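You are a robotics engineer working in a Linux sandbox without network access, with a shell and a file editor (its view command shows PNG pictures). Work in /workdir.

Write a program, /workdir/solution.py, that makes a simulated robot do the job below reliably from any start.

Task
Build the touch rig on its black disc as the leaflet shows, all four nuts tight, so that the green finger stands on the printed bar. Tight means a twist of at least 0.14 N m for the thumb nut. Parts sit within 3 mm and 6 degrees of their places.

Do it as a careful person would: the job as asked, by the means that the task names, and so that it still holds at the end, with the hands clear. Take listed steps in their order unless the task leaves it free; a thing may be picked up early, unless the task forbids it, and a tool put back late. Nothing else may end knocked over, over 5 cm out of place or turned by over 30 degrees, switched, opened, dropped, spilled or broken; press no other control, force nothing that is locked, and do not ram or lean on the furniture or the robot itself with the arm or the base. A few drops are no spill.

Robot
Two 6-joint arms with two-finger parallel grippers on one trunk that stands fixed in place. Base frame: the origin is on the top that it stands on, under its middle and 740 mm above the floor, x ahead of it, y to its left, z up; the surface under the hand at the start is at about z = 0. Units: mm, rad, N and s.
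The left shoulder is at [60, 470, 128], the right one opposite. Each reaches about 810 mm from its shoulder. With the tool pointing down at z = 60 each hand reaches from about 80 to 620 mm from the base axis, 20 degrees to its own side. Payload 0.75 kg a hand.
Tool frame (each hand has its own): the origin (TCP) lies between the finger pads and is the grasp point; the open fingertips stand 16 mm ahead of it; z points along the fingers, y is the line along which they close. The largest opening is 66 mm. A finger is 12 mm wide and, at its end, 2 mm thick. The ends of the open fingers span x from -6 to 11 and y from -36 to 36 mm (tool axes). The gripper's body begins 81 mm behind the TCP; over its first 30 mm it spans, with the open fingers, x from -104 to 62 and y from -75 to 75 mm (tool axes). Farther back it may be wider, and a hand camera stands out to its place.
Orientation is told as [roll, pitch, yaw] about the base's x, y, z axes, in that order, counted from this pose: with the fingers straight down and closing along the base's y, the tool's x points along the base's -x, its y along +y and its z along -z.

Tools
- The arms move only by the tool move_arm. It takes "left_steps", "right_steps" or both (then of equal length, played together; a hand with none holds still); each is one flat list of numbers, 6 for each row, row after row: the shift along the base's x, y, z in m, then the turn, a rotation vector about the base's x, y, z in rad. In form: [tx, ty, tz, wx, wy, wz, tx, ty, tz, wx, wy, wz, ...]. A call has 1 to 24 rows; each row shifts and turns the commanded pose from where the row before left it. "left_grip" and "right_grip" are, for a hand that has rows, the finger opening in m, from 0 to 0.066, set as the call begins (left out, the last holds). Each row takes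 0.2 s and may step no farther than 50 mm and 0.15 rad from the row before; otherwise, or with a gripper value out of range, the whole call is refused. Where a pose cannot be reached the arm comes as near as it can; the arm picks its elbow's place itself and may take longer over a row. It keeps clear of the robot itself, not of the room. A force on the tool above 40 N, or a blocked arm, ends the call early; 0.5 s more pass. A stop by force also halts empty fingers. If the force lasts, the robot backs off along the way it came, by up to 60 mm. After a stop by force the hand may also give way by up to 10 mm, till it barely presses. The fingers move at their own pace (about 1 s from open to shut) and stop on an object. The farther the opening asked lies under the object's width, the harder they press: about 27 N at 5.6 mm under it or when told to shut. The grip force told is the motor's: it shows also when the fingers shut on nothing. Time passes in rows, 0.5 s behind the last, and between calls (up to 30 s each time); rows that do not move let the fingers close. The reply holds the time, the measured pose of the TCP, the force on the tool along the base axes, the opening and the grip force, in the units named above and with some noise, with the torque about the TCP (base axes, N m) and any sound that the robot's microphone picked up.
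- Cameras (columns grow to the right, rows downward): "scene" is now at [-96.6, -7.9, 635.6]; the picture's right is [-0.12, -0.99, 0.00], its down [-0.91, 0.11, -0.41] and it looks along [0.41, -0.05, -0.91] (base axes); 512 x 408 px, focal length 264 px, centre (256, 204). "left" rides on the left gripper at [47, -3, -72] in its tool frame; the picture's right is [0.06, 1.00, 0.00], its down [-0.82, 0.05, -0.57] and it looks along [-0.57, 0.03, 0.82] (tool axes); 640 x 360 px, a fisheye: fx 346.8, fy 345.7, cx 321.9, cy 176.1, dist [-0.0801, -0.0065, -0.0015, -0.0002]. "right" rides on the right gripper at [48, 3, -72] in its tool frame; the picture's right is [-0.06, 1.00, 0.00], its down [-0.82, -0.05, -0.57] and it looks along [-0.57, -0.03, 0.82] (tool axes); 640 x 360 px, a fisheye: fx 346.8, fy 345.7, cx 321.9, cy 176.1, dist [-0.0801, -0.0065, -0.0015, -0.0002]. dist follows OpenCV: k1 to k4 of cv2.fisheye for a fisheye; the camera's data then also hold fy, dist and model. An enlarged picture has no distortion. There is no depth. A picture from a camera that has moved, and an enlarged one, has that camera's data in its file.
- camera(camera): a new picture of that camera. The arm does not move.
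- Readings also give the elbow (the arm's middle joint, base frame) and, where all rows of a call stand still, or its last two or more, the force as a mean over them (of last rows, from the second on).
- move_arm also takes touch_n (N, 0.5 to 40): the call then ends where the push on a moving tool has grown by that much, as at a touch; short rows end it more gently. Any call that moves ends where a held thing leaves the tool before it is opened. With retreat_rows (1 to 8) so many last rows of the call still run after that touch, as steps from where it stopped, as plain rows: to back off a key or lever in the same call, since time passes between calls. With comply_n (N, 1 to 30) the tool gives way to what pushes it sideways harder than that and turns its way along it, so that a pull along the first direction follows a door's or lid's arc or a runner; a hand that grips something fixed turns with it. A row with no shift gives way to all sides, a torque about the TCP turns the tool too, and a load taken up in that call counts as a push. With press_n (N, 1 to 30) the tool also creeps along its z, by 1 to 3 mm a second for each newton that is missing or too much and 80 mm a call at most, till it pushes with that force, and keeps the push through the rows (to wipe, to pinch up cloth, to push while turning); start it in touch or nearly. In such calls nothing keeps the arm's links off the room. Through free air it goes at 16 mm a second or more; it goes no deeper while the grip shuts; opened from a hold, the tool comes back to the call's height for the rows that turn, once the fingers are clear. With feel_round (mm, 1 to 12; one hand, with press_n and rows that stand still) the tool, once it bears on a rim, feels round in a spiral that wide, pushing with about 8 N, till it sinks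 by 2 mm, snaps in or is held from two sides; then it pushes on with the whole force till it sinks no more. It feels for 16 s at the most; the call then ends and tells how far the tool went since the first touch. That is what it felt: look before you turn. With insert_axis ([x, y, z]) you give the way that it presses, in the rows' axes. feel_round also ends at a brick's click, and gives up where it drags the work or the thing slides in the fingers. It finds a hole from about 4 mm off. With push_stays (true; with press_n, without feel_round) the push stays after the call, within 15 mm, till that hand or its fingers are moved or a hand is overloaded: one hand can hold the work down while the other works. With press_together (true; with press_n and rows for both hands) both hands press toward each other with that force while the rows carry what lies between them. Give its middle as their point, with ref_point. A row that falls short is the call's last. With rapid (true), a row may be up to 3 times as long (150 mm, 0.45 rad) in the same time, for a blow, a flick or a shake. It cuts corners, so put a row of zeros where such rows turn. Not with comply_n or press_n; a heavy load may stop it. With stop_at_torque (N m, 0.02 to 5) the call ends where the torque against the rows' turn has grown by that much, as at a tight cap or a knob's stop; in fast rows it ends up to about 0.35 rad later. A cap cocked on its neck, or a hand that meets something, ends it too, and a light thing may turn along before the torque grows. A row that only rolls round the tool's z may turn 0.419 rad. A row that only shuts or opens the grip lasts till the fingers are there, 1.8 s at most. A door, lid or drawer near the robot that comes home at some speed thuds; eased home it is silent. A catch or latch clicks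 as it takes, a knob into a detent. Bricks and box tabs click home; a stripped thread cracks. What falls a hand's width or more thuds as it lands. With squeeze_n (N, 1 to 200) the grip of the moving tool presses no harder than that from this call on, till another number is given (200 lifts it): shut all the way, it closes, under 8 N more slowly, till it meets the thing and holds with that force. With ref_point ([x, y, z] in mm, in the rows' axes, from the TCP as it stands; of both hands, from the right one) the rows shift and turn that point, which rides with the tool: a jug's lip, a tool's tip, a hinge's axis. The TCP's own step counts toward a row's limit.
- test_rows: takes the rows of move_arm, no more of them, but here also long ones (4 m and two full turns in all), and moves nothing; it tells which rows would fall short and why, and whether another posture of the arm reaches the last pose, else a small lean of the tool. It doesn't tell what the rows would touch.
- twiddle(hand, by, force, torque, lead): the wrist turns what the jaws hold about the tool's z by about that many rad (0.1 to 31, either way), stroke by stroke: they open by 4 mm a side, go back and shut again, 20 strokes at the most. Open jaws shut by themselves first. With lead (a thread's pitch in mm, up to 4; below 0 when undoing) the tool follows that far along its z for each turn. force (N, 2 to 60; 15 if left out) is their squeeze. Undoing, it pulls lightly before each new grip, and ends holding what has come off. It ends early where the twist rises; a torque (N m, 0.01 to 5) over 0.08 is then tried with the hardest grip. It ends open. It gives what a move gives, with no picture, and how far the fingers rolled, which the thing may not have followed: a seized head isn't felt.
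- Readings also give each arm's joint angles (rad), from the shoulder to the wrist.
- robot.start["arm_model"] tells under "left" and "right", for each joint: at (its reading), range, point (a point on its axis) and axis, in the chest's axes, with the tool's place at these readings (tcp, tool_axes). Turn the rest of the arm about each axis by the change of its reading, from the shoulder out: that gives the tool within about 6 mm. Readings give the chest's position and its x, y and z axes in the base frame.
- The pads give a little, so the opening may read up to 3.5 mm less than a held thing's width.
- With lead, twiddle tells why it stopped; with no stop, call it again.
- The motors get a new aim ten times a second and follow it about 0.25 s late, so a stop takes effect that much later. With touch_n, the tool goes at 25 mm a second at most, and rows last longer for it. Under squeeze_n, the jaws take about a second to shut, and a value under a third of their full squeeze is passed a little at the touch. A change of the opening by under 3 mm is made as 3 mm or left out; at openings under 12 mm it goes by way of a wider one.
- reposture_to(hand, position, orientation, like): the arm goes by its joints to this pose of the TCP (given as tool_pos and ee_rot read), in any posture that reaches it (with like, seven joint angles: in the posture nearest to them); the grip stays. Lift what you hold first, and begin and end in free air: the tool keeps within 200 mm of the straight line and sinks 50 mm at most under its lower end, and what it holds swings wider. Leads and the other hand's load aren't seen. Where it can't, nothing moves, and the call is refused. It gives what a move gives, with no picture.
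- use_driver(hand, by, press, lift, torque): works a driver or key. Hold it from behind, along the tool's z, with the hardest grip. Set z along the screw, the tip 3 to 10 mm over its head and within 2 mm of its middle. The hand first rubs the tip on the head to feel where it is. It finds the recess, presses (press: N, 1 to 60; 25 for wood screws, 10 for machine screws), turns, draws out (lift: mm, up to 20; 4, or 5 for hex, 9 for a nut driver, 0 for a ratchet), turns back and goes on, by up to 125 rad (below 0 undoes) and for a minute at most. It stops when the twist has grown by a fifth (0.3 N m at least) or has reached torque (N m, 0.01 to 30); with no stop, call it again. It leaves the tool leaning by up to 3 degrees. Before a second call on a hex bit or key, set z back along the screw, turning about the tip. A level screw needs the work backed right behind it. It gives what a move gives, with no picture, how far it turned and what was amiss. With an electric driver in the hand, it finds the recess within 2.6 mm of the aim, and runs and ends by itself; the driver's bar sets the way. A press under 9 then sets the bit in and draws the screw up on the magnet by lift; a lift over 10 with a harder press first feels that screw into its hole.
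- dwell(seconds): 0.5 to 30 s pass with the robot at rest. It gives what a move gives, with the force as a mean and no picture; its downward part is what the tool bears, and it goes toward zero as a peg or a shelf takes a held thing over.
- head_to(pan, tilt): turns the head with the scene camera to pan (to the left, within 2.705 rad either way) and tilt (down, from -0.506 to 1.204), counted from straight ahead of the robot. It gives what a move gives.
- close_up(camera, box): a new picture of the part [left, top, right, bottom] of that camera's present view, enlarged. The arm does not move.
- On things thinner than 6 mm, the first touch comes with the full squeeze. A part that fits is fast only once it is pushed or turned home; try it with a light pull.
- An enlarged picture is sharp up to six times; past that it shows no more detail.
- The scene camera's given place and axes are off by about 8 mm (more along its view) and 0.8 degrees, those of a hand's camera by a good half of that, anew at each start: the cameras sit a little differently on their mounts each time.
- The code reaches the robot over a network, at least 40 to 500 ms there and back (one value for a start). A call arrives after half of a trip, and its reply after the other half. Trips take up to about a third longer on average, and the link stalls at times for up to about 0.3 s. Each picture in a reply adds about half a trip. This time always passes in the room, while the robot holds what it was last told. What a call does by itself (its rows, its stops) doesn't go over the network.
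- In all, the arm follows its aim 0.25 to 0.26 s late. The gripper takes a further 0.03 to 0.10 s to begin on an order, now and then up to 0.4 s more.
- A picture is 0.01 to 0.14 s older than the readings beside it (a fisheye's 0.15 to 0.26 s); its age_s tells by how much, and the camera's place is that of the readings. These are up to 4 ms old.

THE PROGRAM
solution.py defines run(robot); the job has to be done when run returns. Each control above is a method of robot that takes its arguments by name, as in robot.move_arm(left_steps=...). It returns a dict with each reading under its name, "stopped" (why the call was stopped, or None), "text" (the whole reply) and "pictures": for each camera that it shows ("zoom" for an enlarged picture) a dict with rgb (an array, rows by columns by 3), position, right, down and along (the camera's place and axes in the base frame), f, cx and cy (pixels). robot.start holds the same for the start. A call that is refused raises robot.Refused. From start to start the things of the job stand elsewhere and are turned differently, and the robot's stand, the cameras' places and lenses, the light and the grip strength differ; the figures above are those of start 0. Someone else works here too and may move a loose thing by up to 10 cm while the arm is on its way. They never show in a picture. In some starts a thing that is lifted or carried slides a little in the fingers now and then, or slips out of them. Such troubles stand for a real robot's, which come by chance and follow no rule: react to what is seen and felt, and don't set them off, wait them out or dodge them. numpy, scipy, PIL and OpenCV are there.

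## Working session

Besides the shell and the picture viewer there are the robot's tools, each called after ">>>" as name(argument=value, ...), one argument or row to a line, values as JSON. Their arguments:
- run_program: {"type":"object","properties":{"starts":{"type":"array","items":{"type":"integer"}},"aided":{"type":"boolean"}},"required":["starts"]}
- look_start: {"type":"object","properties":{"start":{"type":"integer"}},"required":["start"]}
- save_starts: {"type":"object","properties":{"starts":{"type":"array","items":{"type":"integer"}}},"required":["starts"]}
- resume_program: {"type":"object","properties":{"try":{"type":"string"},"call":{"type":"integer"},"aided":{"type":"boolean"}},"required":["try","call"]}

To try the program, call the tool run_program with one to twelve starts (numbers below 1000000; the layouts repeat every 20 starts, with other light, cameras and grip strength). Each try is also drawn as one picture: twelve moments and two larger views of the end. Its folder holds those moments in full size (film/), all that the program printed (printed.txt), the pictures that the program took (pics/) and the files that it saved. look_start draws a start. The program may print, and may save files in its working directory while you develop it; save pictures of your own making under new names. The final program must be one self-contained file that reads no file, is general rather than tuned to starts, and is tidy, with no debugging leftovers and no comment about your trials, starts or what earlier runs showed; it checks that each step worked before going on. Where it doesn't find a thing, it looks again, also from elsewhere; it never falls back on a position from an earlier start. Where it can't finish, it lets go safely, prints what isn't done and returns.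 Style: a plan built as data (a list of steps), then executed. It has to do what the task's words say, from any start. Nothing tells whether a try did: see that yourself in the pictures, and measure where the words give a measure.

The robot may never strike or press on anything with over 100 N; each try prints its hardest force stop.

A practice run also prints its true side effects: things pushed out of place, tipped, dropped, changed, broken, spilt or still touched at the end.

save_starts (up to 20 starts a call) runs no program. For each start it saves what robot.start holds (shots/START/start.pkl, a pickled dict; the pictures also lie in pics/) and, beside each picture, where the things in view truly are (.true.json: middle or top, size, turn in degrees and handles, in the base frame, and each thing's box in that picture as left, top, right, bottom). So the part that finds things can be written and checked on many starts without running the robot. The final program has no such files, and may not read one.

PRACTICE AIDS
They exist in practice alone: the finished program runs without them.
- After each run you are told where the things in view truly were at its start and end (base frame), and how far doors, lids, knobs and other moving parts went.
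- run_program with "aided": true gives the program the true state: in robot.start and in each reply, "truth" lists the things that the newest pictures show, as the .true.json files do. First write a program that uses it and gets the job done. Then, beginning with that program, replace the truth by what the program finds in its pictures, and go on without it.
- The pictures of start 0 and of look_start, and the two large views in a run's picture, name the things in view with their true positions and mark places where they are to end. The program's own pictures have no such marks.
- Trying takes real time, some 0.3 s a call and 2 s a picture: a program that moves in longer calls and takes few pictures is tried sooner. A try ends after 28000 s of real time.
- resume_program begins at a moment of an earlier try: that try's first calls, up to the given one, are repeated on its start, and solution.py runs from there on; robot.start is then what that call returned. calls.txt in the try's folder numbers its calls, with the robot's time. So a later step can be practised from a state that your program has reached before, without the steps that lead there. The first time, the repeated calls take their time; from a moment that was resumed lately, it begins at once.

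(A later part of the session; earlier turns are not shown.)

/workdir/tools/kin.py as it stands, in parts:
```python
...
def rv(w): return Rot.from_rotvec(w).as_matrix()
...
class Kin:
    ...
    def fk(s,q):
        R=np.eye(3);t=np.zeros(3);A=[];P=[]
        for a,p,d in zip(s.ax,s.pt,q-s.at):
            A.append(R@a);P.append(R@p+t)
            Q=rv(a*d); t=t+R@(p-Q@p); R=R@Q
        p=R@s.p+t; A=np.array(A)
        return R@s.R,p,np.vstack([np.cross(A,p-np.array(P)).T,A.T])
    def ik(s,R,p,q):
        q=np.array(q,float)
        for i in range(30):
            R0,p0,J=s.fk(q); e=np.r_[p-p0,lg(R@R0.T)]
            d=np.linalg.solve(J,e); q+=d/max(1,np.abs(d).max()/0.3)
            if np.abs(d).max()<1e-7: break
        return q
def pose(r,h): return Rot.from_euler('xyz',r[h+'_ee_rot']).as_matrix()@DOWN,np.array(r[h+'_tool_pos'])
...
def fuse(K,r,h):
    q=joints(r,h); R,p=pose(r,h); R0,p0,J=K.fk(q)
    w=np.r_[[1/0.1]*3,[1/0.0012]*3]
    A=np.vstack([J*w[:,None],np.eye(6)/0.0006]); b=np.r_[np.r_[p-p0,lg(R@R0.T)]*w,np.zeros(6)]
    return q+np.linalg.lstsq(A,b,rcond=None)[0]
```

View /tmp/m1.png

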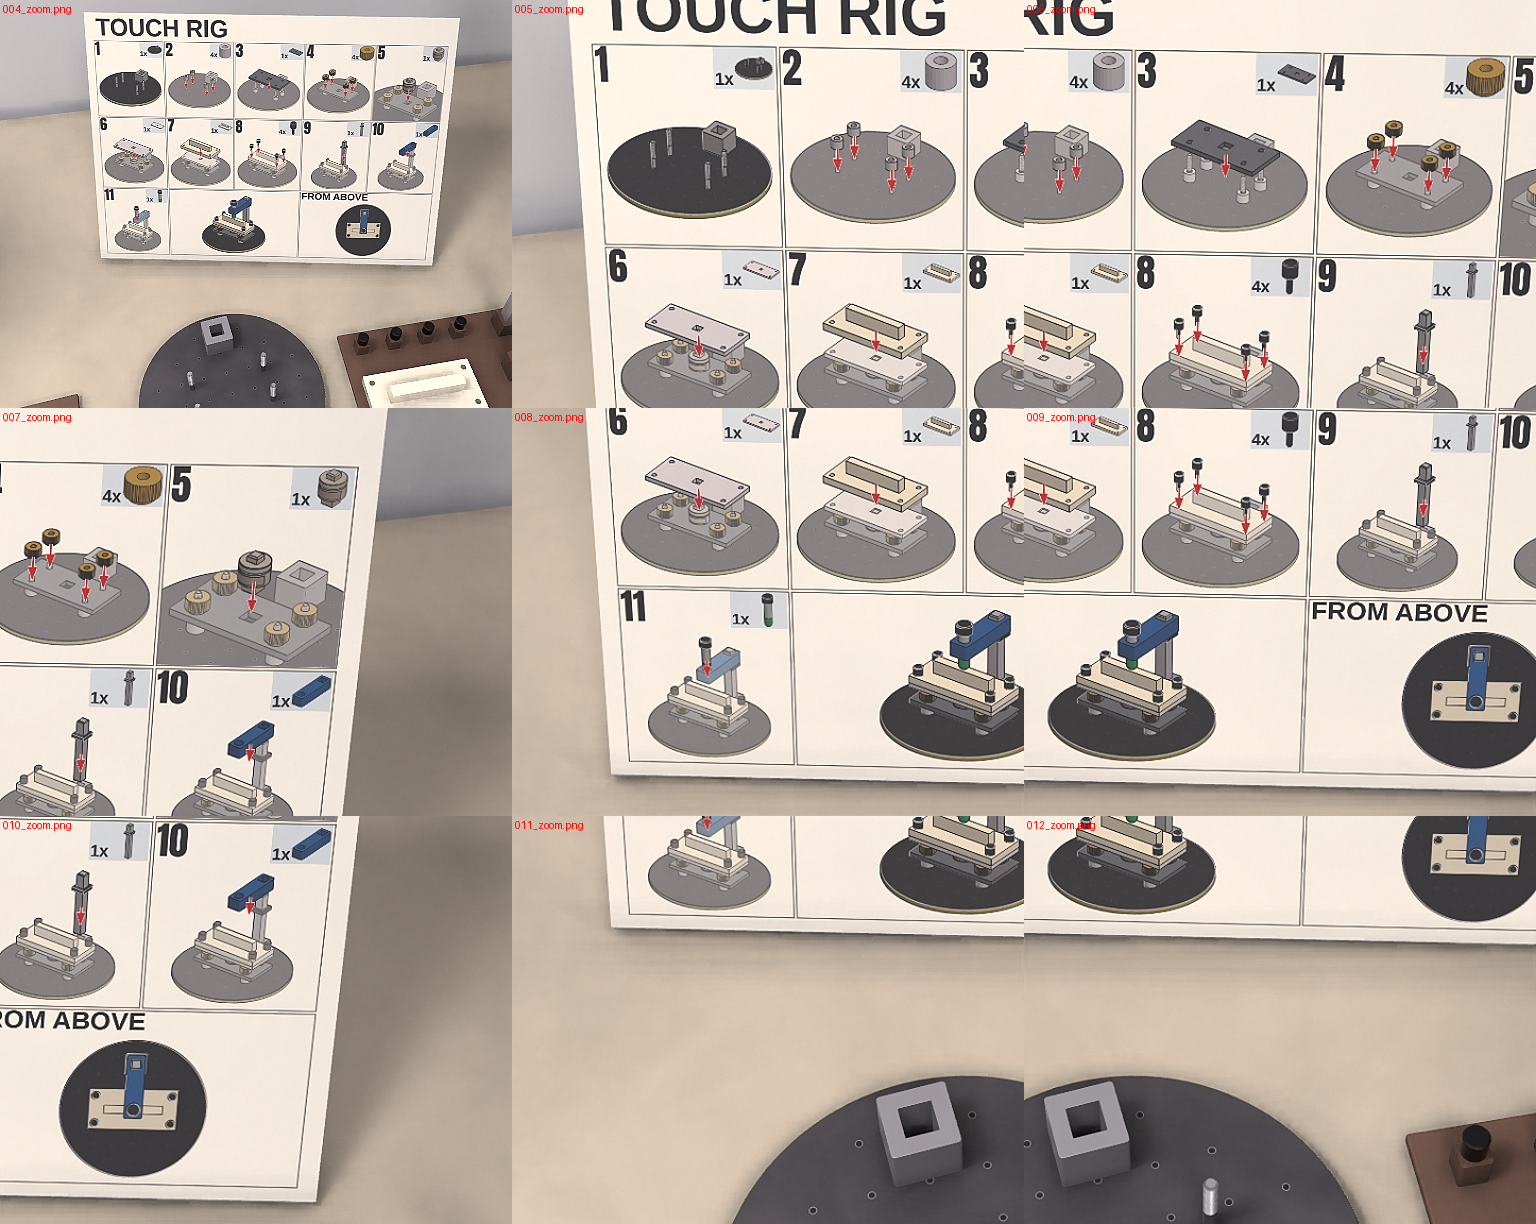

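```bash
cd /workdir && cat tools/a3.py; ls runs/006_start0 runs/007_start1; python3 - <<'E'
import pickle,sys; sys.path.insert(0,'tools')
import numpy as np
from kin import *
np.set_printoptions(precision=1,suppress=True,linewidth=200)
S=pickle.load(open('shots/0/start.pkl','rb'))
L=pickle.load(open('runs/008_start0/log.pkl','rb'))
for h in ('left','right'):
    K=Kin(S,h); R,p=pose(S,h); q0=fuse(K,S,h)
    for n,k,r,tag in L:
        if n!='move_arm' or h+'_steps' not in k: continue
        for row in np.reshape(k[h+'_steps'],(-1,6)): p=p+row[:3]*1000; R=rv(row[3:])@R
        q=fuse(K,r,h); qc=K.ik(R,p,q)
        print(h,p,'dq',np.round((q-q0)*1e3),'lag',(qc-q)*1e3); q0=q
E
```

```text
import pickle,sys,glob; sys.path.insert(0,'tools')
from kin import *
rows={}
f=lambda v,m='%5.1f':' '.join(m%x for x in v)
d=sys.argv[1]; s=int(d.split('start')[1])
S=pickle.load(open(f'shots/{s}/start.pkl','rb')); L=pickle.load(open(d+'/log.pkl','rb'))
for h in ('left','right'):
    K=Kin(S,h); Rc,pc=pose(S,h); E={}
    for i,(n,k,r,tag) in enumerate(L):
        for row in np.reshape(k.get(h+'_steps',[]),(-1,6)): pc=pc+row[:3]*1000; Rc=rv(row[3:])@Rc
        q=fuse(K,r,h); qc=K.ik(Rc,pc,q); J=K.fk(q)[2]
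        tau=J[:3].T@r[h+'_force']/1000+J[3:].T@r[h+'_ft_torque']
        E.setdefault(tag,[]).append(np.r_[(qc-q)*1000,tau[2]])
    for tag in E:
        if tag=='go': continue
        e=np.array(E[tag])
        for j in ((1,2,4,6) if h=='left' else (0,3,4)): print(h,tag,j,f(e[:,j],'%.0f'))
runs/006_start0:
calls.txt
film
film.png
log.pkl
pics
printed.txt
solution.py

runs/007_start1:
calls.txt
film
film.png
log.pkl
pics
printed.txt
solution.py
left [214. -42. 130.] dq [ 330.  131.   30.   -8. -173.  329.] lag [ -2.1  23.2 -19.2   7.8  -5.4  -0.3]
left [200. -42.  90.] dq [  31.    9.  106.  -12. -106. 1600.] lag [ -7.4   4.5  24.6  19.1 -41.7  -4.5]
left [200. -42.  90.] dq [  -12.     4.    30.    36.   -23. -3152.] lag [  4.8   2.3  -7.7 -17.4 -15.6   6.5]
left [240. -42.  75.] dq [ -61.   41.  -40.  -21.  -23. 1504.] lag [ -6.1  23.7 -28.6   4.1   6.6   1.8]
left [232.   2.  75.] dq [ -18. -140.  297.   -2. -129.  -10.] lag [ -2.1 -14.3  -9.7   5.6  -1.7  -2.4]
left [200. 100. 150.] dq [ -10. -413.  357.   -0.   35.  -10.] lag [-2.1 -8.8  4.   5.8 -0.4 -2. ]
left [150. 210. 170.] dq [  28. -413.  377.   -2.   24.   26.] lag [ -1.8   1.5  20.2   7.5 -15.8  -0.1]
left [ 90. 255.  70.] dq [ 210.  -84.  416.   -5. -326.  216.] lag [-17.4  28.2  17.8  12.6 -47.3 -21.7]
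left [ 95. 165.  60.] dq [  19.  296. -255.   -1.  -44.   21.] lag [-11.6  41.1 -10.9  13.4 -29.1 -17.9]
left [183. 245.  90.] dq [-374. -185.   93.  -12.  117. 1194.] lag [-23.6  10.5  16.8  24.5 -51.8 -26.5]
left [183. 245.  90.] dq [  -38.   -12.    10.    48.   -13. -3191.] lag [ 15.1  24.    5.6 -24.5 -37.7  23.2]
left [190. 220.  90.] dq [  33.   65.  -67.  -24.  -12. 1604.] lag [  1.7  41.  -11.2   0.7 -23.8   9.8]
left [215. 149.  75.] dq [  35.  249. -235.    1.  -16.   35.] lag [ -4.1  42.6 -23.1   0.  -11.4   4.1]
left [190. 125.  75.] dq [   72.    52.   -66.    25.    31. -1495.] lag [ 14.4  26.8  -6.2 -26.2 -28.9  19.2]
left [250. 200. 150.] dq [-235. -182.   -6.  -21.  195. 1329.] lag [ -4.   -2.4  -3.2  -3.8 -10.2   7.2]
left [420. 220. 100.] dq [-355.  357. -325.    5.  -50. -352.] lag [  0.9  29.2 -25.6  -8.6  -0.8   8.8]
left [420. 220. 100.] dq [-0.  0. -1. -0.  0. -0.] lag [  1.   29.1 -24.8  -8.5  -1.    8.8]
left [420. 220. 100.] dq [-0.  0. -1. -0.  1. -0.] lag [  1.2  28.8 -23.6  -8.4  -1.6   8.8]
left [420. 220. 100.] dq [-0.  0. -1. -0. -1. -0.] lag [  1.3  28.6 -22.9  -8.3  -0.9   8.9]
left [420. 220. 100.] dq [-0.  0. -0.  0. -1. -0.] lag [  1.4  28.3 -22.4  -8.5  -0.    8.9]
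left [300. 350. 200.] dq [-136. -594.  374.    3.  222. -129.] lag [ -6.1  -0.   19.7 -12.  -16.   -5.3]
right [ 300. -250.  220.] dq [738. -51.  14.  -3.  28. 742.] lag [ 5.   9.5 -7.7  5.8 -1.3  3.9]
right [ 175. -260.  190.] dq [ 357. -246.  338.   -5.  -73.  356.] lag [-24.4 -20.1  16.1  11.5 -13.9 -24.6]
right [ 260. -230.   75.] dq [-202.  326.   62.    0. -414. -196.] lag [-15.9  25.6  -7.3  11.2 -10.4 -22.4]
right [ 175. -244.   90.] dq [ 213. -169.  157.   -2.   31.  213.] lag [ -5.3 -17.4   9.2  13.5  -3.  -11.4]
right [ 175. -230.   90.] dq [    9.     7.   -26.    19.     3. -1571.] lag [10.6 16.7 -5.3 -7.  -6.5 13.8]
right [  95. -235.   90.] dq [295. -81.  90.   0.  -0. 295.] lag [14.9  2.1 -4.6 -6.9 -2.1 17.6]
right [  95. -235.   90.] dq [  26.   -1.   -4.  -24.   16. 1604.] lag [-12.2   2.9   0.2  18.3 -19.2 -17.2]
right [ 110. -330.  110.] dq [-180. -377.  180.    0.  190. -178.] lag [-28.3   0.9  13.   18.1 -23.  -34.5]
right [ 103. -354.   70.] dq [ -4. -18.  55.   1. -32.  -3.] lag [ -36.3  -24.3  122.7   17.2 -112.1  -43.8]
right [ 110. -330.  170.] dq [ -28.   19. -350.    0.  316.  -34.] lag [  3.8 -49.6 129.1  16.9 -78.4   2.5]
right [ 215. -354.  160.] dq [-520.  147.  -55.    4.  -89. -518.] lag [-60.8 -19.  115.5  12.9 -98.2 -64.1]
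right [ 280. -366.  165.] dq [-202.  164. -142.    2.  -22. -202.] lag [ -59.6   -9.   111.6   10.7 -104.1  -62.7]
right [ 215. -300.  150.] dq [  352.   -10.    57.    18.   -45. -1220.] lag [ -20.7  -32.4  133.7   -7.9 -104.   -22.7]
right [214. -42. 130.] dq [ 386.  759. -849.  -25.   97. 1954.] lag [ -13.7  -42.4  165.9   18.  -133.8  -12.9]
right [200. -42.  90.] dq [   16.    -0.   129.    15.  -144. -1548.] lag [  -0.1  -21.9  143.1    1.7 -116.    -5.8]
right [200. -42.  90.] dq [   7.   23.  -28.   -2.   39. 3137.] lag [  -7.2  -46.4  172.4    3.8 -156.6   -1.5]
```

```bash
cd /workdir && sed -n '/^import pickle/,$p' runs/006_start0/solution.py; for s in 0 1 2 3; do echo == $s; python3 tools/a3.py runs/006_start$s | cut -c1-170 | grep -v ' 6 ' | head -24; done
```

```text
import pickle
LOG=[]
def run(robot):
    st={'r':robot.start}
    def call(name, tag='', **k):
        r=getattr(robot,name)(**k); st['r']=r
        LOG.append((name,k,r,tag)); return r
    H=('left','right')
    K={h:Kin(robot.start,h) for h in H}
    C={h:pose(robot.start,h) for h in H}
    def path(P,tag,**k):
        for h in P:
            rows=[]
            for R,p in P[h]:
                rows+=list((p-C[h][1])/1000)+list(lg(R@C[h][0].T)); C[h]=(R,p)
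            k[h+'_steps']=rows
        return call('move_arm',tag,**k)
    def to(T,n,tag,**k):
        return path({h:[(DOWN,C[h][1]+(np.array(T[h])-C[h][1])*(i+1)/n) for i in range(n)] for h in T},tag,**k)
    def rel(d,n,tag,**k): return to({h:C[h][1]+d for h in H},n,tag,**k)
    to({'left':[214,-20,150],'right':[175,-244,170]},10,'go')
    Q={h:K[h].ik(*C[h],joints(st['r'],h)) for h in H}
    def js(dl,dr,tag):
        Q['left']+=np.array(dl)*1e-3; Q['right']+=np.array(dr)*1e-3
        path({h:[K[h].fk(Q[h])[:2]] for h in H},tag)
    for s,n in ((1,14),(-1,20),(1,14)):
        for i in range(n): js([0,0,2*s,0,0,0],[0,0,0,2*s,2*s,0],'%+d'%s)
    pickle.dump(LOG,open('log.pkl','wb'))
== 0
left +1 2 -18 -16 -16 -15 -13 -13 -13 -16 -14 -11 -10 -18 -17 -13 -10 -8 -6 -4 -4 -2 -8 -6 -7 -6 -5 -13 -11 -12
left -1 2 -11 -12 -14 -11 -12 -4 -6 -6 -9 -11 -9 -5 -2 -2 -3 -5 -7 -8 -10 -12
left -1 4 1 0 0 -2 -2 -6 -5 -6 3 3 -0 -4 -6 -7 0 0 1 -2 3 3
right +1 0 -14 -14 -14 -14 -11 -11 -11 -11 -11 -11 -11 -9 -9 -9 -12 -12 -12 -12 -12 -12 -14 -14 -13 -14 -14 -14 -12 -11
right +1 3 15 15 17 19 14 16 18 20 17 19 21 15 17 18 10 12 14 16 18 20 13 15 16 19 20 22 15 16
right +1 4 -14 -12 -10 -8 -11 -9 -7 -7 -10 -8 -6 -6 -9 -7 -18 -15 -13 -11 -9 -7 -8 -6 -5 -9 -8 -6 -7 -5
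right -1 0 -9 -9 -8 -8 -9 -9 -9 -8 -11 -12 -11 -10 -10 -10 -10 -11 -13 -12 -12 -12
right -1 3 16 14 16 14 13 12 9 8 14 12 10 8 15 13 11 9 11 9 10 8
right -1 4 -9 -13 -15 -17 -15 -17 -18 -20 -14 -16 -18 -20 -15 -16 -18 -16 -18 -16 -18 -20
== 1
left +1 1 21 21 16 15 14 13 13 13 13 13 12 12 12 12 4 3 3 3 4 4 4 4 4 4 4 4 4 4
left +1 2 -26 -24 -16 -14 -12 -10 -12 -10 -10 -14 -14 -12 -10 -8 -1 1 -2 -4 -6 -12 -10 -16 -15 -13 -11 -10 -7 -5
left -1 2 -9 -10 -8 -6 -7 -8 -5 -6 -7 -9 -6 -3 1 3 1 2 0 -2 -3 -4
left -1 4 4 2 1 -2 -2 -3 -4 -4 -0 -0 -2 -6 -9 -9 -9 -9 -9 2 -0 -2
right +1 0 -16 -16 -16 -16 -15 -16 -11 -10 -10 -10 -12 -10 -10 -10 -10 -11 -15 -16 -16 -16 -16 -16 -14 -14 -14 -14 -13 -12
right +1 3 14 14 16 19 21 22 13 14 16 18 21 12 14 17 8 10 12 13 15 16 18 20 14 16 18 20 20 14
right +1 4 -8 -8 -6 -6 -7 -11 -9 -8 -7 -6 -5 -6 -4 -8 -13 -10 -8 -7 -5 -10 -8 -6 -8 -6 -4 -5 -8 -10
right -1 0 -11 -11 -11 -10 -7 -10 -12 -12 -12 -12 -12 -6 -9 -9 -9 -9 -10 -10 -10 -10
right -1 3 14 12 11 8 7 15 13 11 9 9 7 5 12 10 12 10 8 7 8 6
right -1 4 -15 -13 -15 -16 -17 -12 -14 -16 -18 -14 -16 -17 -14 -12 -14 -15 -16 -11 -13 -14
== 2
left +1 1 19 19 19 19 18 19 19 19 18 18 18 17 18 17 14 13 13 13 13 13 13 13 13 13 13 12 13 12
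left +1 2 -10 -9 -14 -12 -15 -15 -13 -18 -16 -16 -14 -12 -13 -21 -20 -18 -16 -14 -13 -12 -10 -12 -11 -10 -8 -9 -11 -11
left -1 1 17 17 17 17 16 16 16 16 16 16 16 16 15 15 15 14 14 14 14 14
left -1 2 -24 -26 -22 -23 -16 -18 -20 -21 -22 -23 -24 -23 -18 -18 -18 -17 -19 -21 -21 -22
right +1 0 -5 -7 -7 -10 -10 -10 -8 -8 -8 -10 -11 -11 -9 -9 -12 -12 -11 -12 -10 -11 -11 -10 -10 -10 -10 -8 -7 -8
right +1 3 13 15 16 18 20 22 13 15 17 19 19 20 13 15 17 19 20 16 15 16 19 15 17 17 19 15 13 15
right +1 4 -12 -8 -7 -5 -4 -5 -5 -8 -10 -9 -8 -6 -5 -4 -15 -13 -11 -9 -9 -7 -5 -12 -10 -8 -6 -6 -12 -10
right -1 0 -9 -7 -9 -9 -8 -7 -10 -12 -12 -12 -12 -12 -12 -12 -11 -11 -11 -11 -10 -11
right -1 3 13 11 11 10 10 8 15 15 13 11 9 14 12 10 8 14 12 10 8 15
right -1 4 -6 -8 -10 -11 -13 -15 -17 -16 -17 -18 -20 -15 -16 -17 -19 -13 -15 -17 -19 -17
== 3
left +1 1 15 14 15 15 14 14 14 14 14 14 14 13 14 13 9 9 8 8 9 9 9 9 9 8 9 9 9 9
left +1 2 -15 -12 -13 -12 -15 -21 -18 -16 -14 -14 -12 -10 -17 -19 -17 -16 -14 -12 -15 -15 -14 -12 -10 -9 -15 -16 -14 -14
left +1 4 1 5 9 10 12 16 8 8 8 14 11 11 12 15 5 10 10 10 13 13 14 8 8 8 10 12 12 12
left -1 1 13 13 13 13 13 12 12 11 11 11 10 11 11 10 10 10 9 9 9 9
left -1 2 -22 -23 -21 -22 -22 -13 -14 -16 -17 -19 -12 -17 -18 -17 -14 -16 -17 -17 -18 -20
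right +1 0 -10 -10 -10 -10 -10 -10 -10 -10 -10 -10 -10 -10 -10 -10 -11 -11 -11 -11 -11 -10 -10 -10 -11 -9 -8 -8 -8 -8
right +1 3 13 15 17 19 21 16 18 20 22 16 18 18 20 21 12 14 16 17 19 15 17 19 21 16 15 18 18 20
right +1 4 -10 -7 -6 -4 -2 -9 -8 -7 -5 -5 -4 -8 -7 -5 -12 -10 -8 -6 -4 -10 -8 -6 -5 -4 -2 -8 -6 -5
right -1 0 -10 -10 -10 -10 -10 -10 -9 -9 -9 -8 -8 -8 -8 -7 -10 -11 -10 -10 -11 -11
right -1 4 -8 -10 -12 -13 -12 -13 -15 -17 -11 -13 -14 -15 -12 -14 -16 -17 -14 -16 -17 -14
```

```bash
cd /workdir && sed -n '/^import pickle/,$p' runs/005_start0/solution.py; cat tools/a2.py; python3 tools/a2.py | cut -c1-150 | head -100
```

```text
import pickle
LOG=[]
def run(robot):
    st={'r':robot.start}
    def call(name, tag='', **k):
        r=getattr(robot,name)(**k); st['r']=r
        LOG.append((name,k,r,tag)); return r
    H=('left','right')
    K={h:Kin(robot.start,h) for h in H}
    C={h:pose(robot.start,h) for h in H}
    def path(P,tag,**k):
        for h in P:
            rows=[]
            for R,p in P[h]:
                rows+=list((p-C[h][1])/1000)+list(lg(R@C[h][0].T)); C[h]=(R,p)
            k[h+'_steps']=rows
        return call('move_arm',tag,**k)
    def to(T,n,tag,**k):
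        return path({h:[(DOWN,C[h][1]+(np.array(T[h])-C[h][1])*(i+1)/n) for i in range(n)] for h in T},tag,**k)
    def rel(d,n,tag,**k): return to({h:C[h][1]+d for h in H},n,tag,**k)
    to({'left':[214,-20,150],'right':[175,-244,170]},10,'go')
    for i in range(6): call('dwell','dwell',seconds=0.5)
    for i in range(6): rel([0,0,0],1,'zero')
    for i in range(2): call('dwell','dwell5',seconds=5)
    for i in range(2): rel([0,0,0],20,'zero20')
    for i in range(12): rel([0,0,2],1,'up')
    for i in range(6): rel([0,0,0],1,'zero')
    for i in range(12): rel([0,0,-2],1,'dn')
    for i in range(6): rel([0,0,0],1,'zero')
    for rep in range(3):
        rel([0,0,[0,20,-20][rep]],2,'step')
        P={}
        for h in H:
            q=K[h].ik(*C[h],joints(st['r'],h)); A=np.array([6,20,25,10,12,10])*1e-3
            P[h]=[K[h].fk(q+A*s)[:2] for s in (1,1,-.85,-.85,.7,.7,-.55,-.55,.4,.4,-.25,-.25,0,0)]
        path(P,'dither')
        for i in range(2): rel([0,0,0],1,'zero')
    pickle.dump(LOG,open('log.pkl','wb'))
import pickle,sys; sys.path.insert(0,'tools')
from kin import *
np.set_printoptions(precision=1,suppress=True,linewidth=200)
S=pickle.load(open('shots/0/start.pkl','rb')); L=pickle.load(open(sys.argv[1]+'/log.pkl','rb'))
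h=sys.argv[2];K=Kin(S,h); Rc,pc=pose(S,h)
for n,k,r,tag in L:
    for row in np.reshape(k.get(h+'_steps',[]),(-1,6)): pc=pc+row[:3]*1000; Rc=rv(row[3:])@Rc
    q=fuse(K,r,h); qc=K.ik(Rc,pc,q); J=K.fk(q)[2]
    print('%5.1f'%r['time_s'],tag,'dp',r[h+'_tool_pos']-pc,'e',np.round((qc-q)*1000).astype(int),'F',np.array(r[h+'_force']))Traceback (most recent call last):
  File "/workdir/tools/a2.py", line 4, in <module>
    S=pickle.load(open('shots/0/start.pkl','rb')); L=pickle.load(open(sys.argv[1]+'/log.pkl','rb'))
                                                                      ~~~~~~~~^^^
IndexError: list index out of range
```

```bash
cd /workdir && sed -n '/^import pickle/,$p' runs/007_start1/solution.py | tail -32; python3 - <<'E'
import pickle,sys; sys.path.insert(0,'tools')
from kin import *
np.set_printoptions(precision=1,suppress=True,linewidth=200)
S=pickle.load(open('shots/1/start.pkl','rb')); L=pickle.load(open('runs/007_start1/log.pkl','rb'))
h='right';K=Kin(S,h); Rc,pc=pose(S,h); q0=qc0=fuse(K,S,h); p0=pc
for n,k,r,tag in L:
    pc0=pc
    for row in np.reshape(k.get(h+'_steps',[]),(-1,6)): pc=pc+row[:3]*1000; Rc=rv(row[3:])@Rc
    q=fuse(K,r,h); qc=K.ik(Rc,pc,q); p=np.array(r[h+'_tool_pos'])
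    print(tag,'dc',np.round((qc-qc0)*1e3).astype(int),'dq',np.round((q-q0)*1e3).astype(int),pc-pc0,p-p0); q0=q;qc0=qc;p0=p
E
```

```text
    st={'r':robot.start}
    def call(name, tag='', **k):
        r=getattr(robot,name)(**k); st['r']=r
        LOG.append((name,k,r,tag)); return r
    H=('left','right')
    K={h:Kin(robot.start,h) for h in H}
    C={h:pose(robot.start,h) for h in H}
    def path(P,tag,**k):
        for h in P:
            rows=[]
            for R,p in P[h]:
                rows+=list((p-C[h][1])/1000)+list(lg(R@C[h][0].T)); C[h]=(R,p)
            k[h+'_steps']=rows
        return call('move_arm',tag,**k)
    def to(T,n,tag,**k):
        return path({h:[(DOWN,C[h][1]+(np.array(T[h])-C[h][1])*(i+1)/n) for i in range(n)] for h in T},tag,**k)
    def rel(d,n,tag,**k): return to({h:C[h][1]+d for h in H},n,tag,**k)
    to({'left':[214,-20,150],'right':[175,-244,170]},10,'go')
    Q={h:K[h].ik(*C[h],joints(st['r'],h)) for h in H}
    def js(dl,dr,tag):
        Q['left']+=np.array(dl)*1e-3; Q['right']+=np.array(dr)*1e-3
        w=np.array([0,0,0,0,0,0.03])
        if tag=='zero': path({h:[K[h].fk(Q[h])[:2]]*3 for h in H},tag)
        if tag=='wig': path({h:[K[h].fk(Q[h]+w)[:2],K[h].fk(Q[h])[:2]] for h in H},tag)
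        if tag=='roll':
            for h in H: Q[h]+=w
            path({h:[K[h].fk(Q[h])[:2]] for h in H},tag)
        if tag=='rapid': path({h:[K[h].fk(Q[h])[:2]] for h in H},tag,rapid=True)
        if tag=='touch': path({h:[K[h].fk(Q[h])[:2]] for h in H},tag,touch_n=35)
    for tag in ('zero','wig','roll','rapid','touch'):
        for i in range(14): js([0,0,2,0,0,0],[0,0,0,2,2,0],tag)
    pickle.dump(LOG,open('log.pkl','wb'))
go dc [1097 -258  389    3 -142 1097] dq [1106 -270  399   -8 -131 1112] [-220.6  225.5  -39. ] [-222.9  220.9  -38.9]
zero dc [0 0 0 2 2 0] dq [ 7  2 -2 -1  0  3] [-0.5 -0.2  0. ] [-1.2  1.4  0.3]
zero dc [0 0 0 2 2 0] dq [ 0  4 -4  1  2  0] [-0.5 -0.2  0. ] [0.3 0.9 0.2]
zero dc [0 0 0 2 2 0] dq [ 0  0 -1  0  0  0] [-0.5 -0.2  0. ] [0.1 0.2 0.2]
zero dc [0 0 0 2 2 0] dq [ 0  0 -1  0  2  0] [-0.5 -0.2  0. ] [-0.1 -0.1  0.3]
zero dc [0 0 0 2 2 0] dq [ 0  1 -1  0  3  0] [-0.5 -0.2  0. ] [-0.2 -0.3  0.1]
zero dc [0 0 0 2 2 0] dq [ 0  0 -1  1  6  0] [-0.5 -0.2  0. ] [-0.7 -0.8  0.3]
zero dc [0 0 0 2 2 0] dq [-4  0 -1  8  3 -5] [-0.5 -0.2  0. ] [-0.7 -0.2  0.3]
zero dc [0 0 0 2 2 0] dq [ 0  0 -1  0  0  0] [-0.5 -0.2  0. ] [0.1 0.1 0.2]
zero dc [0 0 0 2 2 0] dq [ 0  0 -1  0  1  0] [-0.5 -0.2  0. ] [0.1 0.2 0.2]
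zero dc [0 0 0 2 2 0] dq [2 0 0 0 0 2] [-0.5 -0.2  0. ] [-0.3  0.2  0.1]
zero dc [0 0 0 2 2 0] dq [-1  0  0 10  0 -3] [-0.5 -0.2  0. ] [-1.5  0.8 -0.1]
zero dc [0 0 0 2 2 0] dq [0 0 0 0 0 0] [-0.5 -0.2  0. ] [ 0.  -0.1  0. ]
zero dc [0 0 0 2 2 0] dq [ 0  0 -1  0  1  0] [-0.5 -0.2  0. ] [0. 0. 0.]
zero dc [0 0 0 2 2 0] dq [ 0 -1  0  0  7  2] [-0.5 -0.2  0. ] [-0.7 -1.3  0.3]
wig dc [0 0 0 2 2 0] dq [0 0 0 3 0 3] [-0.5 -0.2  0. ] [-0.5  0.2  0.1]
wig dc [0 0 0 2 2 0] dq [0 0 0 2 0 4] [-0.5 -0.2  0. ] [-0.3  0.2 -0.2]
wig dc [0 0 0 2 2 0] dq [ 0 -1  0  2  8 -2] [-0.5 -0.2  0. ] [-1.2 -1.4  0.1]
wig dc [0 0 0 2 2 0] dq [-2  0  0  1  0 -2] [-0.5 -0.2  0. ] [ 0.2 -0.1  0. ]
wig dc [0 0 0 2 2 0] dq [0 0 1 2 0 4] [-0.5 -0.2  0. ] [-0.3  0.1 -0.1]
wig dc [0 0 0 2 2 0] dq [ 0  0  0  2  0 -2] [-0.5 -0.2  0. ] [-0.3  0.1  0. ]
wig dc [0 0 0 2 2 0] dq [ 0  1 -1  5  6  1] [-0.5 -0.2  0. ] [-1.4 -0.4 -0.1]
wig dc [0 0 0 2 2 0] dq [-1  1 -1  2  0 -7] [-0.5 -0.2  0. ] [-0.1  0.1  0. ]
wig dc [0 0 0 2 2 0] dq [1 0 0 1 0 7] [-0.5 -0.2  0. ] [-0.3  0.1  0. ]
wig dc [0 0 0 2 2 0] dq [-1  0 -1  1  7  3] [-0.5 -0.2  0. ] [-0.5 -1.   0.2]
wig dc [0 0 0 2 2 0] dq [-1  0  1  8  1 -7] [-0.5 -0.2  0. ] [-1.4  0.3  0. ]
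wig dc [0 0 0 2 2 0] dq [ 0  0  0  1  4 -1] [-0.5 -0.2  0. ] [-0.5 -0.5  0.1]
wig dc [0 0 0 2 2 0] dq [0 0 0 2 0 1] [-0.5 -0.2  0. ] [-0.4  0.2  0.1]
wig dc [0 0 0 2 2 0] dq [ 0  0  0  2  0 -3] [-0.5 -0.2  0. ] [-0.3  0.1 -0.1]
roll dc [ 0  0  0  2  2 30] dq [ 0  0  0  0  3 21] [-0.5 -0.2  0. ] [-0.2 -0.6  0. ]
roll dc [ 0  0  0  2  2 30] dq [ 0  0  0  1  1 35] [-0.5 -0.2  0. ] [-0.3 -0.2  0. ]
roll dc [ 0  0  0  2  2 30] dq [ 0  1 -1  1  3 26] [-0.5 -0.2  0. ] [-0.4 -0.1  0. ]
roll dc [ 0  0  0  2  2 30] dq [ 0  0  0  1  2 36] [-0.5 -0.2  0.1] [-0.4 -0.3  0. ]
roll dc [ 0  0  0  2  2 30] dq [ 0  0  1  1  3 26] [-0.5 -0.2  0.1] [-0.5 -0.6 -0.2]
roll dc [ 0  0  0  2  2 30] dq [ 0  0  0  1  5 35] [-0.5 -0.2  0.1] [-0.7 -0.8 -0.1]
roll dc [ 0  0  0  2  2 30] dq [ 0 -1  0  5  0 26] [-0.5 -0.2  0.1] [-0.8  0.4  0.3]
roll dc [ 0  0  0  2  2 30] dq [ 1  0  0  2  4 29] [-0.5 -0.2  0.1] [-0.7 -0.5  0. ]
roll dc [ 0  0  0  2  2 30] dq [ 0  0  0  4  0 34] [-0.5 -0.2  0.1] [-0.8  0.4  0.2]
roll dc [ 0  0  0  2  2 30] dq [ 1  0  0  1  4 26] [-0.5 -0.2  0.1] [-0.7 -0.5  0. ]
roll dc [ 0  0  0  2  2 30] dq [ 0  0  0  3  0 27] [-0.5 -0.2  0.1] [-0.5  0.2  0.1]
roll dc [ 0  0  0  2  2 30] dq [-1  0  0  0  5 29] [-0.5 -0.2  0.1] [-0.3 -1.  -0.2]
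roll dc [ 0  0  0  2  2 30] dq [-1  0  0  4  0 30] [-0.5 -0.2  0.1] [-0.4  0.2  0.1]
roll dc [ 0  0  0  2  2 30] dq [ 0 -1  0  1  4 31] [-0.5 -0.2  0.1] [-0.7 -0.7  0.3]
rapid dc [0 0 0 2 2 0] dq [ 0  0 -1  0  2  2] [-0.5 -0.2  0.1] [ 0.  -0.1  0.1]
rapid dc [0 0 0 2 2 0] dq [0 0 0 0 0 4] [-0.5 -0.2  0.1] [-0.1  0.   0.1]
rapid dc [0 0 0 2 2 0] dq [-1  0  0  9  1 -4] [-0.5 -0.2  0.1] [-1.3  0.3  0. ]
rapid dc [0 0 0 2 2 0] dq [ 0  0 -1  0 10  2] [-0.5 -0.2  0.1] [-0.8 -1.6  0.4]
rapid dc [0 0 0 2 2 0] dq [1 0 0 0 0 0] [-0.5 -0.2  0.1] [-0.1  0.   0.2]
rapid dc [0 0 0 2 2 0] dq [ 1  0 -1  0  3  0] [-0.5 -0.2  0.1] [-0.4 -0.2  0.2]
rapid dc [0 0 0 2 2 0] dq [0 0 0 0 0 0] [-0.5 -0.2  0.1] [ 0.  -0.1  0.1]
rapid dc [0 0 0 2 2 0] dq [-2  1  0  9  1 -4] [-0.5 -0.2  0.1] [-1.2  0.5 -0.1]
rapid dc [0 0 0 2 2 0] dq [0 0 0 0 0 0] [-0.5 -0.2  0.1] [-0.1  0.   0.1]
rapid dc [0 0 0 2 2 0] dq [0 0 0 0 0 0] [-0.5 -0.2  0.1] [0. 0. 0.]
rapid dc [0 0 0 2 2 0] dq [0 0 0 0 0 0] [-0.5 -0.2  0.1] [ 0.  -0.1  0.1]
rapid dc [0 0 0 2 2 0] dq [-1  0  0  6  9  0] [-0.5 -0.2  0.1] [-1.8 -0.9  0.3]
rapid dc [0 0 0 2 2 0] dq [-2  1 -1  0  0 -1] [-0.5 -0.2  0.1] [ 0.4 -0.1  0.1]
rapid dc [0 0 0 2 2 0] dq [0 0 0 0 0 0] [-0.5 -0.2  0.1] [-0.1  0.   0. ]
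touch dc [0 0 0 2 2 0] dq [1 0 0 8 0 1] [-0.5 -0.2  0.1] [-1.5  0.7  0.2]
touch dc [0 0 0 2 2 0] dq [ 0  1 -1  1  7  0] [-0.5 -0.2  0.1] [-0.8 -1.   0.1]
touch dc [0 0 0 2 2 0] dq [2 0 0 0 1 2] [-0.5 -0.2  0.1] [-0.4  0.1  0.1]
touch dc [0 0 0 2 2 0] dq [0 0 0 0 0 0] [-0.5 -0.2  0.1] [0. 0. 0.]
touch dc [0 0 0 2 2 0] dq [-1  0  0  7  2 -2] [-0.5 -0.2  0.1] [-1.1  0.2  0.1]
touch dc [0 0 0 2 2 0] dq [ 0  0 -1  0  7  0] [-0.5 -0.2  0.1] [-0.6 -1.   0.5]
touch dc [0 0 0 2 2 0] dq [0 0 0 0 0 0] [-0.5 -0.2  0.1] [0.1 0.1 0.1]
touch dc [0 0 0 2 2 0] dq [ 0  1 -1  0  2  0] [-0.5 -0.2  0.1] [-0.1 -0.1  0.1]
touch dc [0 0 0 2 2 0] dq [0 0 0 0 2 0] [-0.5 -0.2  0.1] [-0.4 -0.5  0. ]
touch dc [0 0 0 2 2 0] dq [-3  0  0  7  2 -3] [-0.5 -0.2  0.1] [-0.8  0.2  0.4]
touch dc [0 0 0 2 2 0] dq [-1  0  0  1  0  0] [-0.5 -0.2  0.1] [-0.1  0.   0. ]
touch dc [0 0 0 2 2 0] dq [0 0 0 0 1 0] [-0.5 -0.2  0.1] [-0.1 -0.1  0. ]
touch dc [0 0 0 2 2 0] dq [0 0 0 4 6 0] [-0.5 -0.2  0.1] [-1.3 -0.8  0.2]
touch dc [0 0 0 2 2 0] dq [ 0  0 -1  1  2  0] [-0.5 -0.2  0.1] [-0.1  0.   0.1]
```

```bash
cd /workdir && python3 - <<'E'
import pickle,sys; sys.path.insert(0,'tools')
from kin import *
np.set_printoptions(precision=2,suppress=True,linewidth=200,formatter={'float':lambda x:'%6.2f'%x,'int':lambda x:'%4d'%x})
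S=pickle.load(open('shots/0/start.pkl','rb')); L=pickle.load(open('runs/005_start0/log.pkl','rb'))
h='left';K=Kin(S,h); Rc,pc=pose(S,h); q0=qc0=fuse(K,S,h); p0=pc
for n,k,r,tag in L:
    pc0=pc
    for row in np.reshape(k.get(h+'_steps',[]),(-1,6)): pc=pc+row[:3]*1000; Rc=rv(row[3:])@Rc
    q=fuse(K,r,h); qc=K.ik(Rc,pc,q); p=np.array(r[h+'_tool_pos']); J=K.fk(q)[2]
    tau=J[:3].T@r[h+'_force']/1000+J[3:].T@r[h+'_ft_torque']
    print('%-6s'%tag,np.round((q-q0)*1e3).astype(int)[[0,1,2,4]],np.round((qc-q)*1e3).astype(int)[[0,1,2,4]],tau[[0,1,2,4]]); q0=q;qc0=qc;p0=p
E
```

```text
go     [ 315   32  140 -185] [   1   21  -19   -3] [ -0.26   1.68   4.70   3.74]
dwell  [   2    0   -1   -1] [  -1   21  -18   -2] [ -0.49   0.84   3.41   2.95]
dwell  [   0    1   -1    0] [  -1   20  -17   -3] [ -0.12   1.73   3.83   2.83]
dwell  [   0    1   -1    0] [  -1   19  -16   -2] [ -0.53   0.81   3.04   2.61]
dwell  [   0    0    0    0] [  -1   19  -16   -2] [  0.09   0.81   2.75   2.31]
dwell  [   0    1   -1    0] [  -1   19  -15   -3] [ -0.24   0.51   2.37   2.11]
dwell  [   0    0    0   -2] [  -2   19  -15   -1] [ -0.24  -0.17   1.91   2.03]
zero   [   0    0    0    0] [  -2   18  -15   -1] [ -0.01   0.41   2.15   1.94]
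zero   [   0    0    0    0] [  -2   18  -15    0] [ -0.22   0.25   1.81   1.69]
zero   [   0    0    0    0] [  -2   18  -14   -1] [  0.05  -0.11   1.64   1.73]
zero   [   0    0    0    0] [  -2   18  -14    0] [ -0.39   0.17   1.80   1.71]
zero   [   0    0   -1    0] [  -2   17  -14   -1] [  0.34  -0.03   1.48   1.53]
zero   [   0    0    0    0] [  -2   17  -14    0] [ -0.39   0.32   1.68   1.50]
dwell5 [   0    1   -1    0] [  -3   16  -13    0] [  0.22  -0.44   0.92   1.18]
dwell5 [   0    0    0   -1] [  -3   16  -13    1] [  0.14   0.17   0.96   0.85]
zero20 [   0    1   -1    0] [  -3   15  -13    1] [ -0.18  -0.05   0.57   0.60]
zero20 [   0    1    0    0] [  -3   14  -13    1] [  0.12  -0.46   0.25   0.53]
up     [   0    0    0    0] [  -3   14  -20    8] [  0.29   2.22   4.02   2.32]
up     [   0    1   -6    7] [  -3   14  -21    8] [ -0.55   2.65   5.56   3.55]
up     [   0    0   -6    6] [  -3   14  -22    9] [ -0.27   3.13   5.97   3.70]
up     [   0    0   -7    7] [  -3   14  -22    9] [  0.01   2.29   4.98   3.25]
up     [   0    0  -13   10] [  -3   15  -17    6] [ -0.13   3.09   6.06   3.83]
up     [   0    0   -9    7] [  -3   15  -15    6] [ -0.13   2.81   6.28   4.24]
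up     [   0    3  -14   11] [  -3   12   -9    2] [ -0.24   2.38   5.95   4.21]
up     [   0    1   -3    5] [  -3   12  -14    4] [  0.16   2.61   5.92   4.06]
up     [   0    0   -6    6] [  -3   13  -16    5] [  0.30   2.90   6.17   4.16]
up     [   0    1   -5    6] [  -3   13  -19    7] [ -0.33   2.77   5.92   3.99]
up     [   0    0  -12   10] [  -3   14  -15    4] [  0.19   2.60   5.80   4.00]
up     [   0    2  -12    9] [  -3   13  -11    3] [ -0.19   3.16   6.59   4.51]
zero   [   0    0   -1    0] [  -3   13  -10    2] [ -0.58   2.60   5.84   4.09]
zero   [   0    1   -1    0] [  -3   12   -9    2] [ -0.22   2.96   5.75   3.82]
zero   [   0    0    0    0] [  -3   12   -9    2] [  0.09   2.60   5.28   3.58]
zero   [   0    0   -1    0] [  -3   12   -8    2] [ -0.11   2.17   4.82   3.38]
zero   [   0    0    0    0] [  -3   12   -7    2] [ -0.37   1.42   4.17   3.16]
zero   [   0    0   -1    1] [  -3   11   -6    1] [ -0.25   1.66   4.14   3.02]
dn     [   0    0    0    0] [  -3   10    2   -5] [ -1.05  -2.33  -2.09  -0.49]
dn     [   0    0    2   -7] [  -3    9    8   -6] [ -0.13  -3.01  -3.00  -1.02]
dn     [   0    1    6   -5] [  -3    8   10   -8] [  0.13  -2.94  -2.86  -0.91]
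dn     [   0    1    7   -7] [  -3    7   11   -8] [ -0.17  -2.57  -3.10  -1.34]
dn     [   0    1   16   -9] [  -3    5    3   -6] [  0.40  -2.19  -3.19  -1.62]
dn     [   0    0   11  -10] [  -3    5   -1   -4] [  0.29  -2.71  -4.00  -2.14]
dn     [   0    0    6   -8] [  -3    5    0   -3] [  0.36  -2.47  -3.82  -2.09]
dn     [   0    1   13   -9] [  -3    4   -5   -1] [ -0.22  -2.38  -4.20  -2.49]
dn     [   0    0    2   -3] [  -2    4    0   -5] [ -0.24  -2.48  -4.23  -2.45]
dn     [   0    0    5   -4] [  -3    3    2   -8] [ -0.05  -2.21  -3.12  -1.52]
dn     [   0    0   12  -12] [  -3    3   -3   -2] [ -0.11  -2.32  -4.21  -2.48]
dn     [   0    0    8   -7] [  -3    3   -4   -2] [  0.15  -2.00  -4.08  -2.52]
zero   [   0    0    0    0] [  -3    3   -4   -2] [ -0.15  -2.27  -3.93  -2.28]
zero   [   0    0    1    0] [  -3    3   -6   -1] [ -0.13  -1.94  -3.49  -2.04]
zero   [   0    0    1   -1] [  -3    4   -7   -1] [ -0.24  -1.99  -3.38  -1.90]
zero   [   0    0    0    0] [  -3    3   -7   -1] [  0.17  -1.43  -2.77  -1.62]
zero   [   0    0    1    0] [  -3    4   -8   -1] [  0.11  -1.33  -2.67  -1.61]
zero   [   0    0    0    0] [  -3    4   -8   -1] [ -0.50  -1.51  -2.68  -1.52]
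step   [   0    0    0    0] [  -3    3   -8   -1] [  0.16  -1.19  -2.45  -1.50]
dither [   2    0   10   -6] [  -5    4  -18    5] [  0.26   2.38   3.41   1.65]
zero   [   0    0   -1    0] [  -5    4  -16    5] [  0.30   2.27   3.07   1.41]
zero   [   0    0    0    0] [  -5    4  -16    5] [ -0.13   1.84   2.62   1.24]
step   [   0   -2  -75   72] [  -5   10  -15    3] [ -0.40   2.59   5.57   3.78]
dither [  -2    6   -2    1] [  -3    3  -14    2] [ -0.01  -0.75  -1.59  -0.92]
zero   [   0    0    0    0] [  -3    3  -14    2] [ -0.10  -0.24  -0.92  -0.56]
zero   [   0    0    0   -1] [  -3    3  -14    2] [ -0.22   0.09  -0.92  -0.73]
step   [   0    0   61  -66] [  -2   -1   -1   -2] [  0.18  -2.50  -4.65  -2.82]
dither [   4   -1   13   -6] [  -6    0  -14    4] [  0.20   2.23   3.42   1.79]
zero   [   0    0   -1    1] [  -6    0  -13    3] [ -0.10   2.52   3.38   1.60]
zero   [   0    0   -1    1] [  -6   -1  -12    3] [ -0.07   1.96   2.83   1.41]
```

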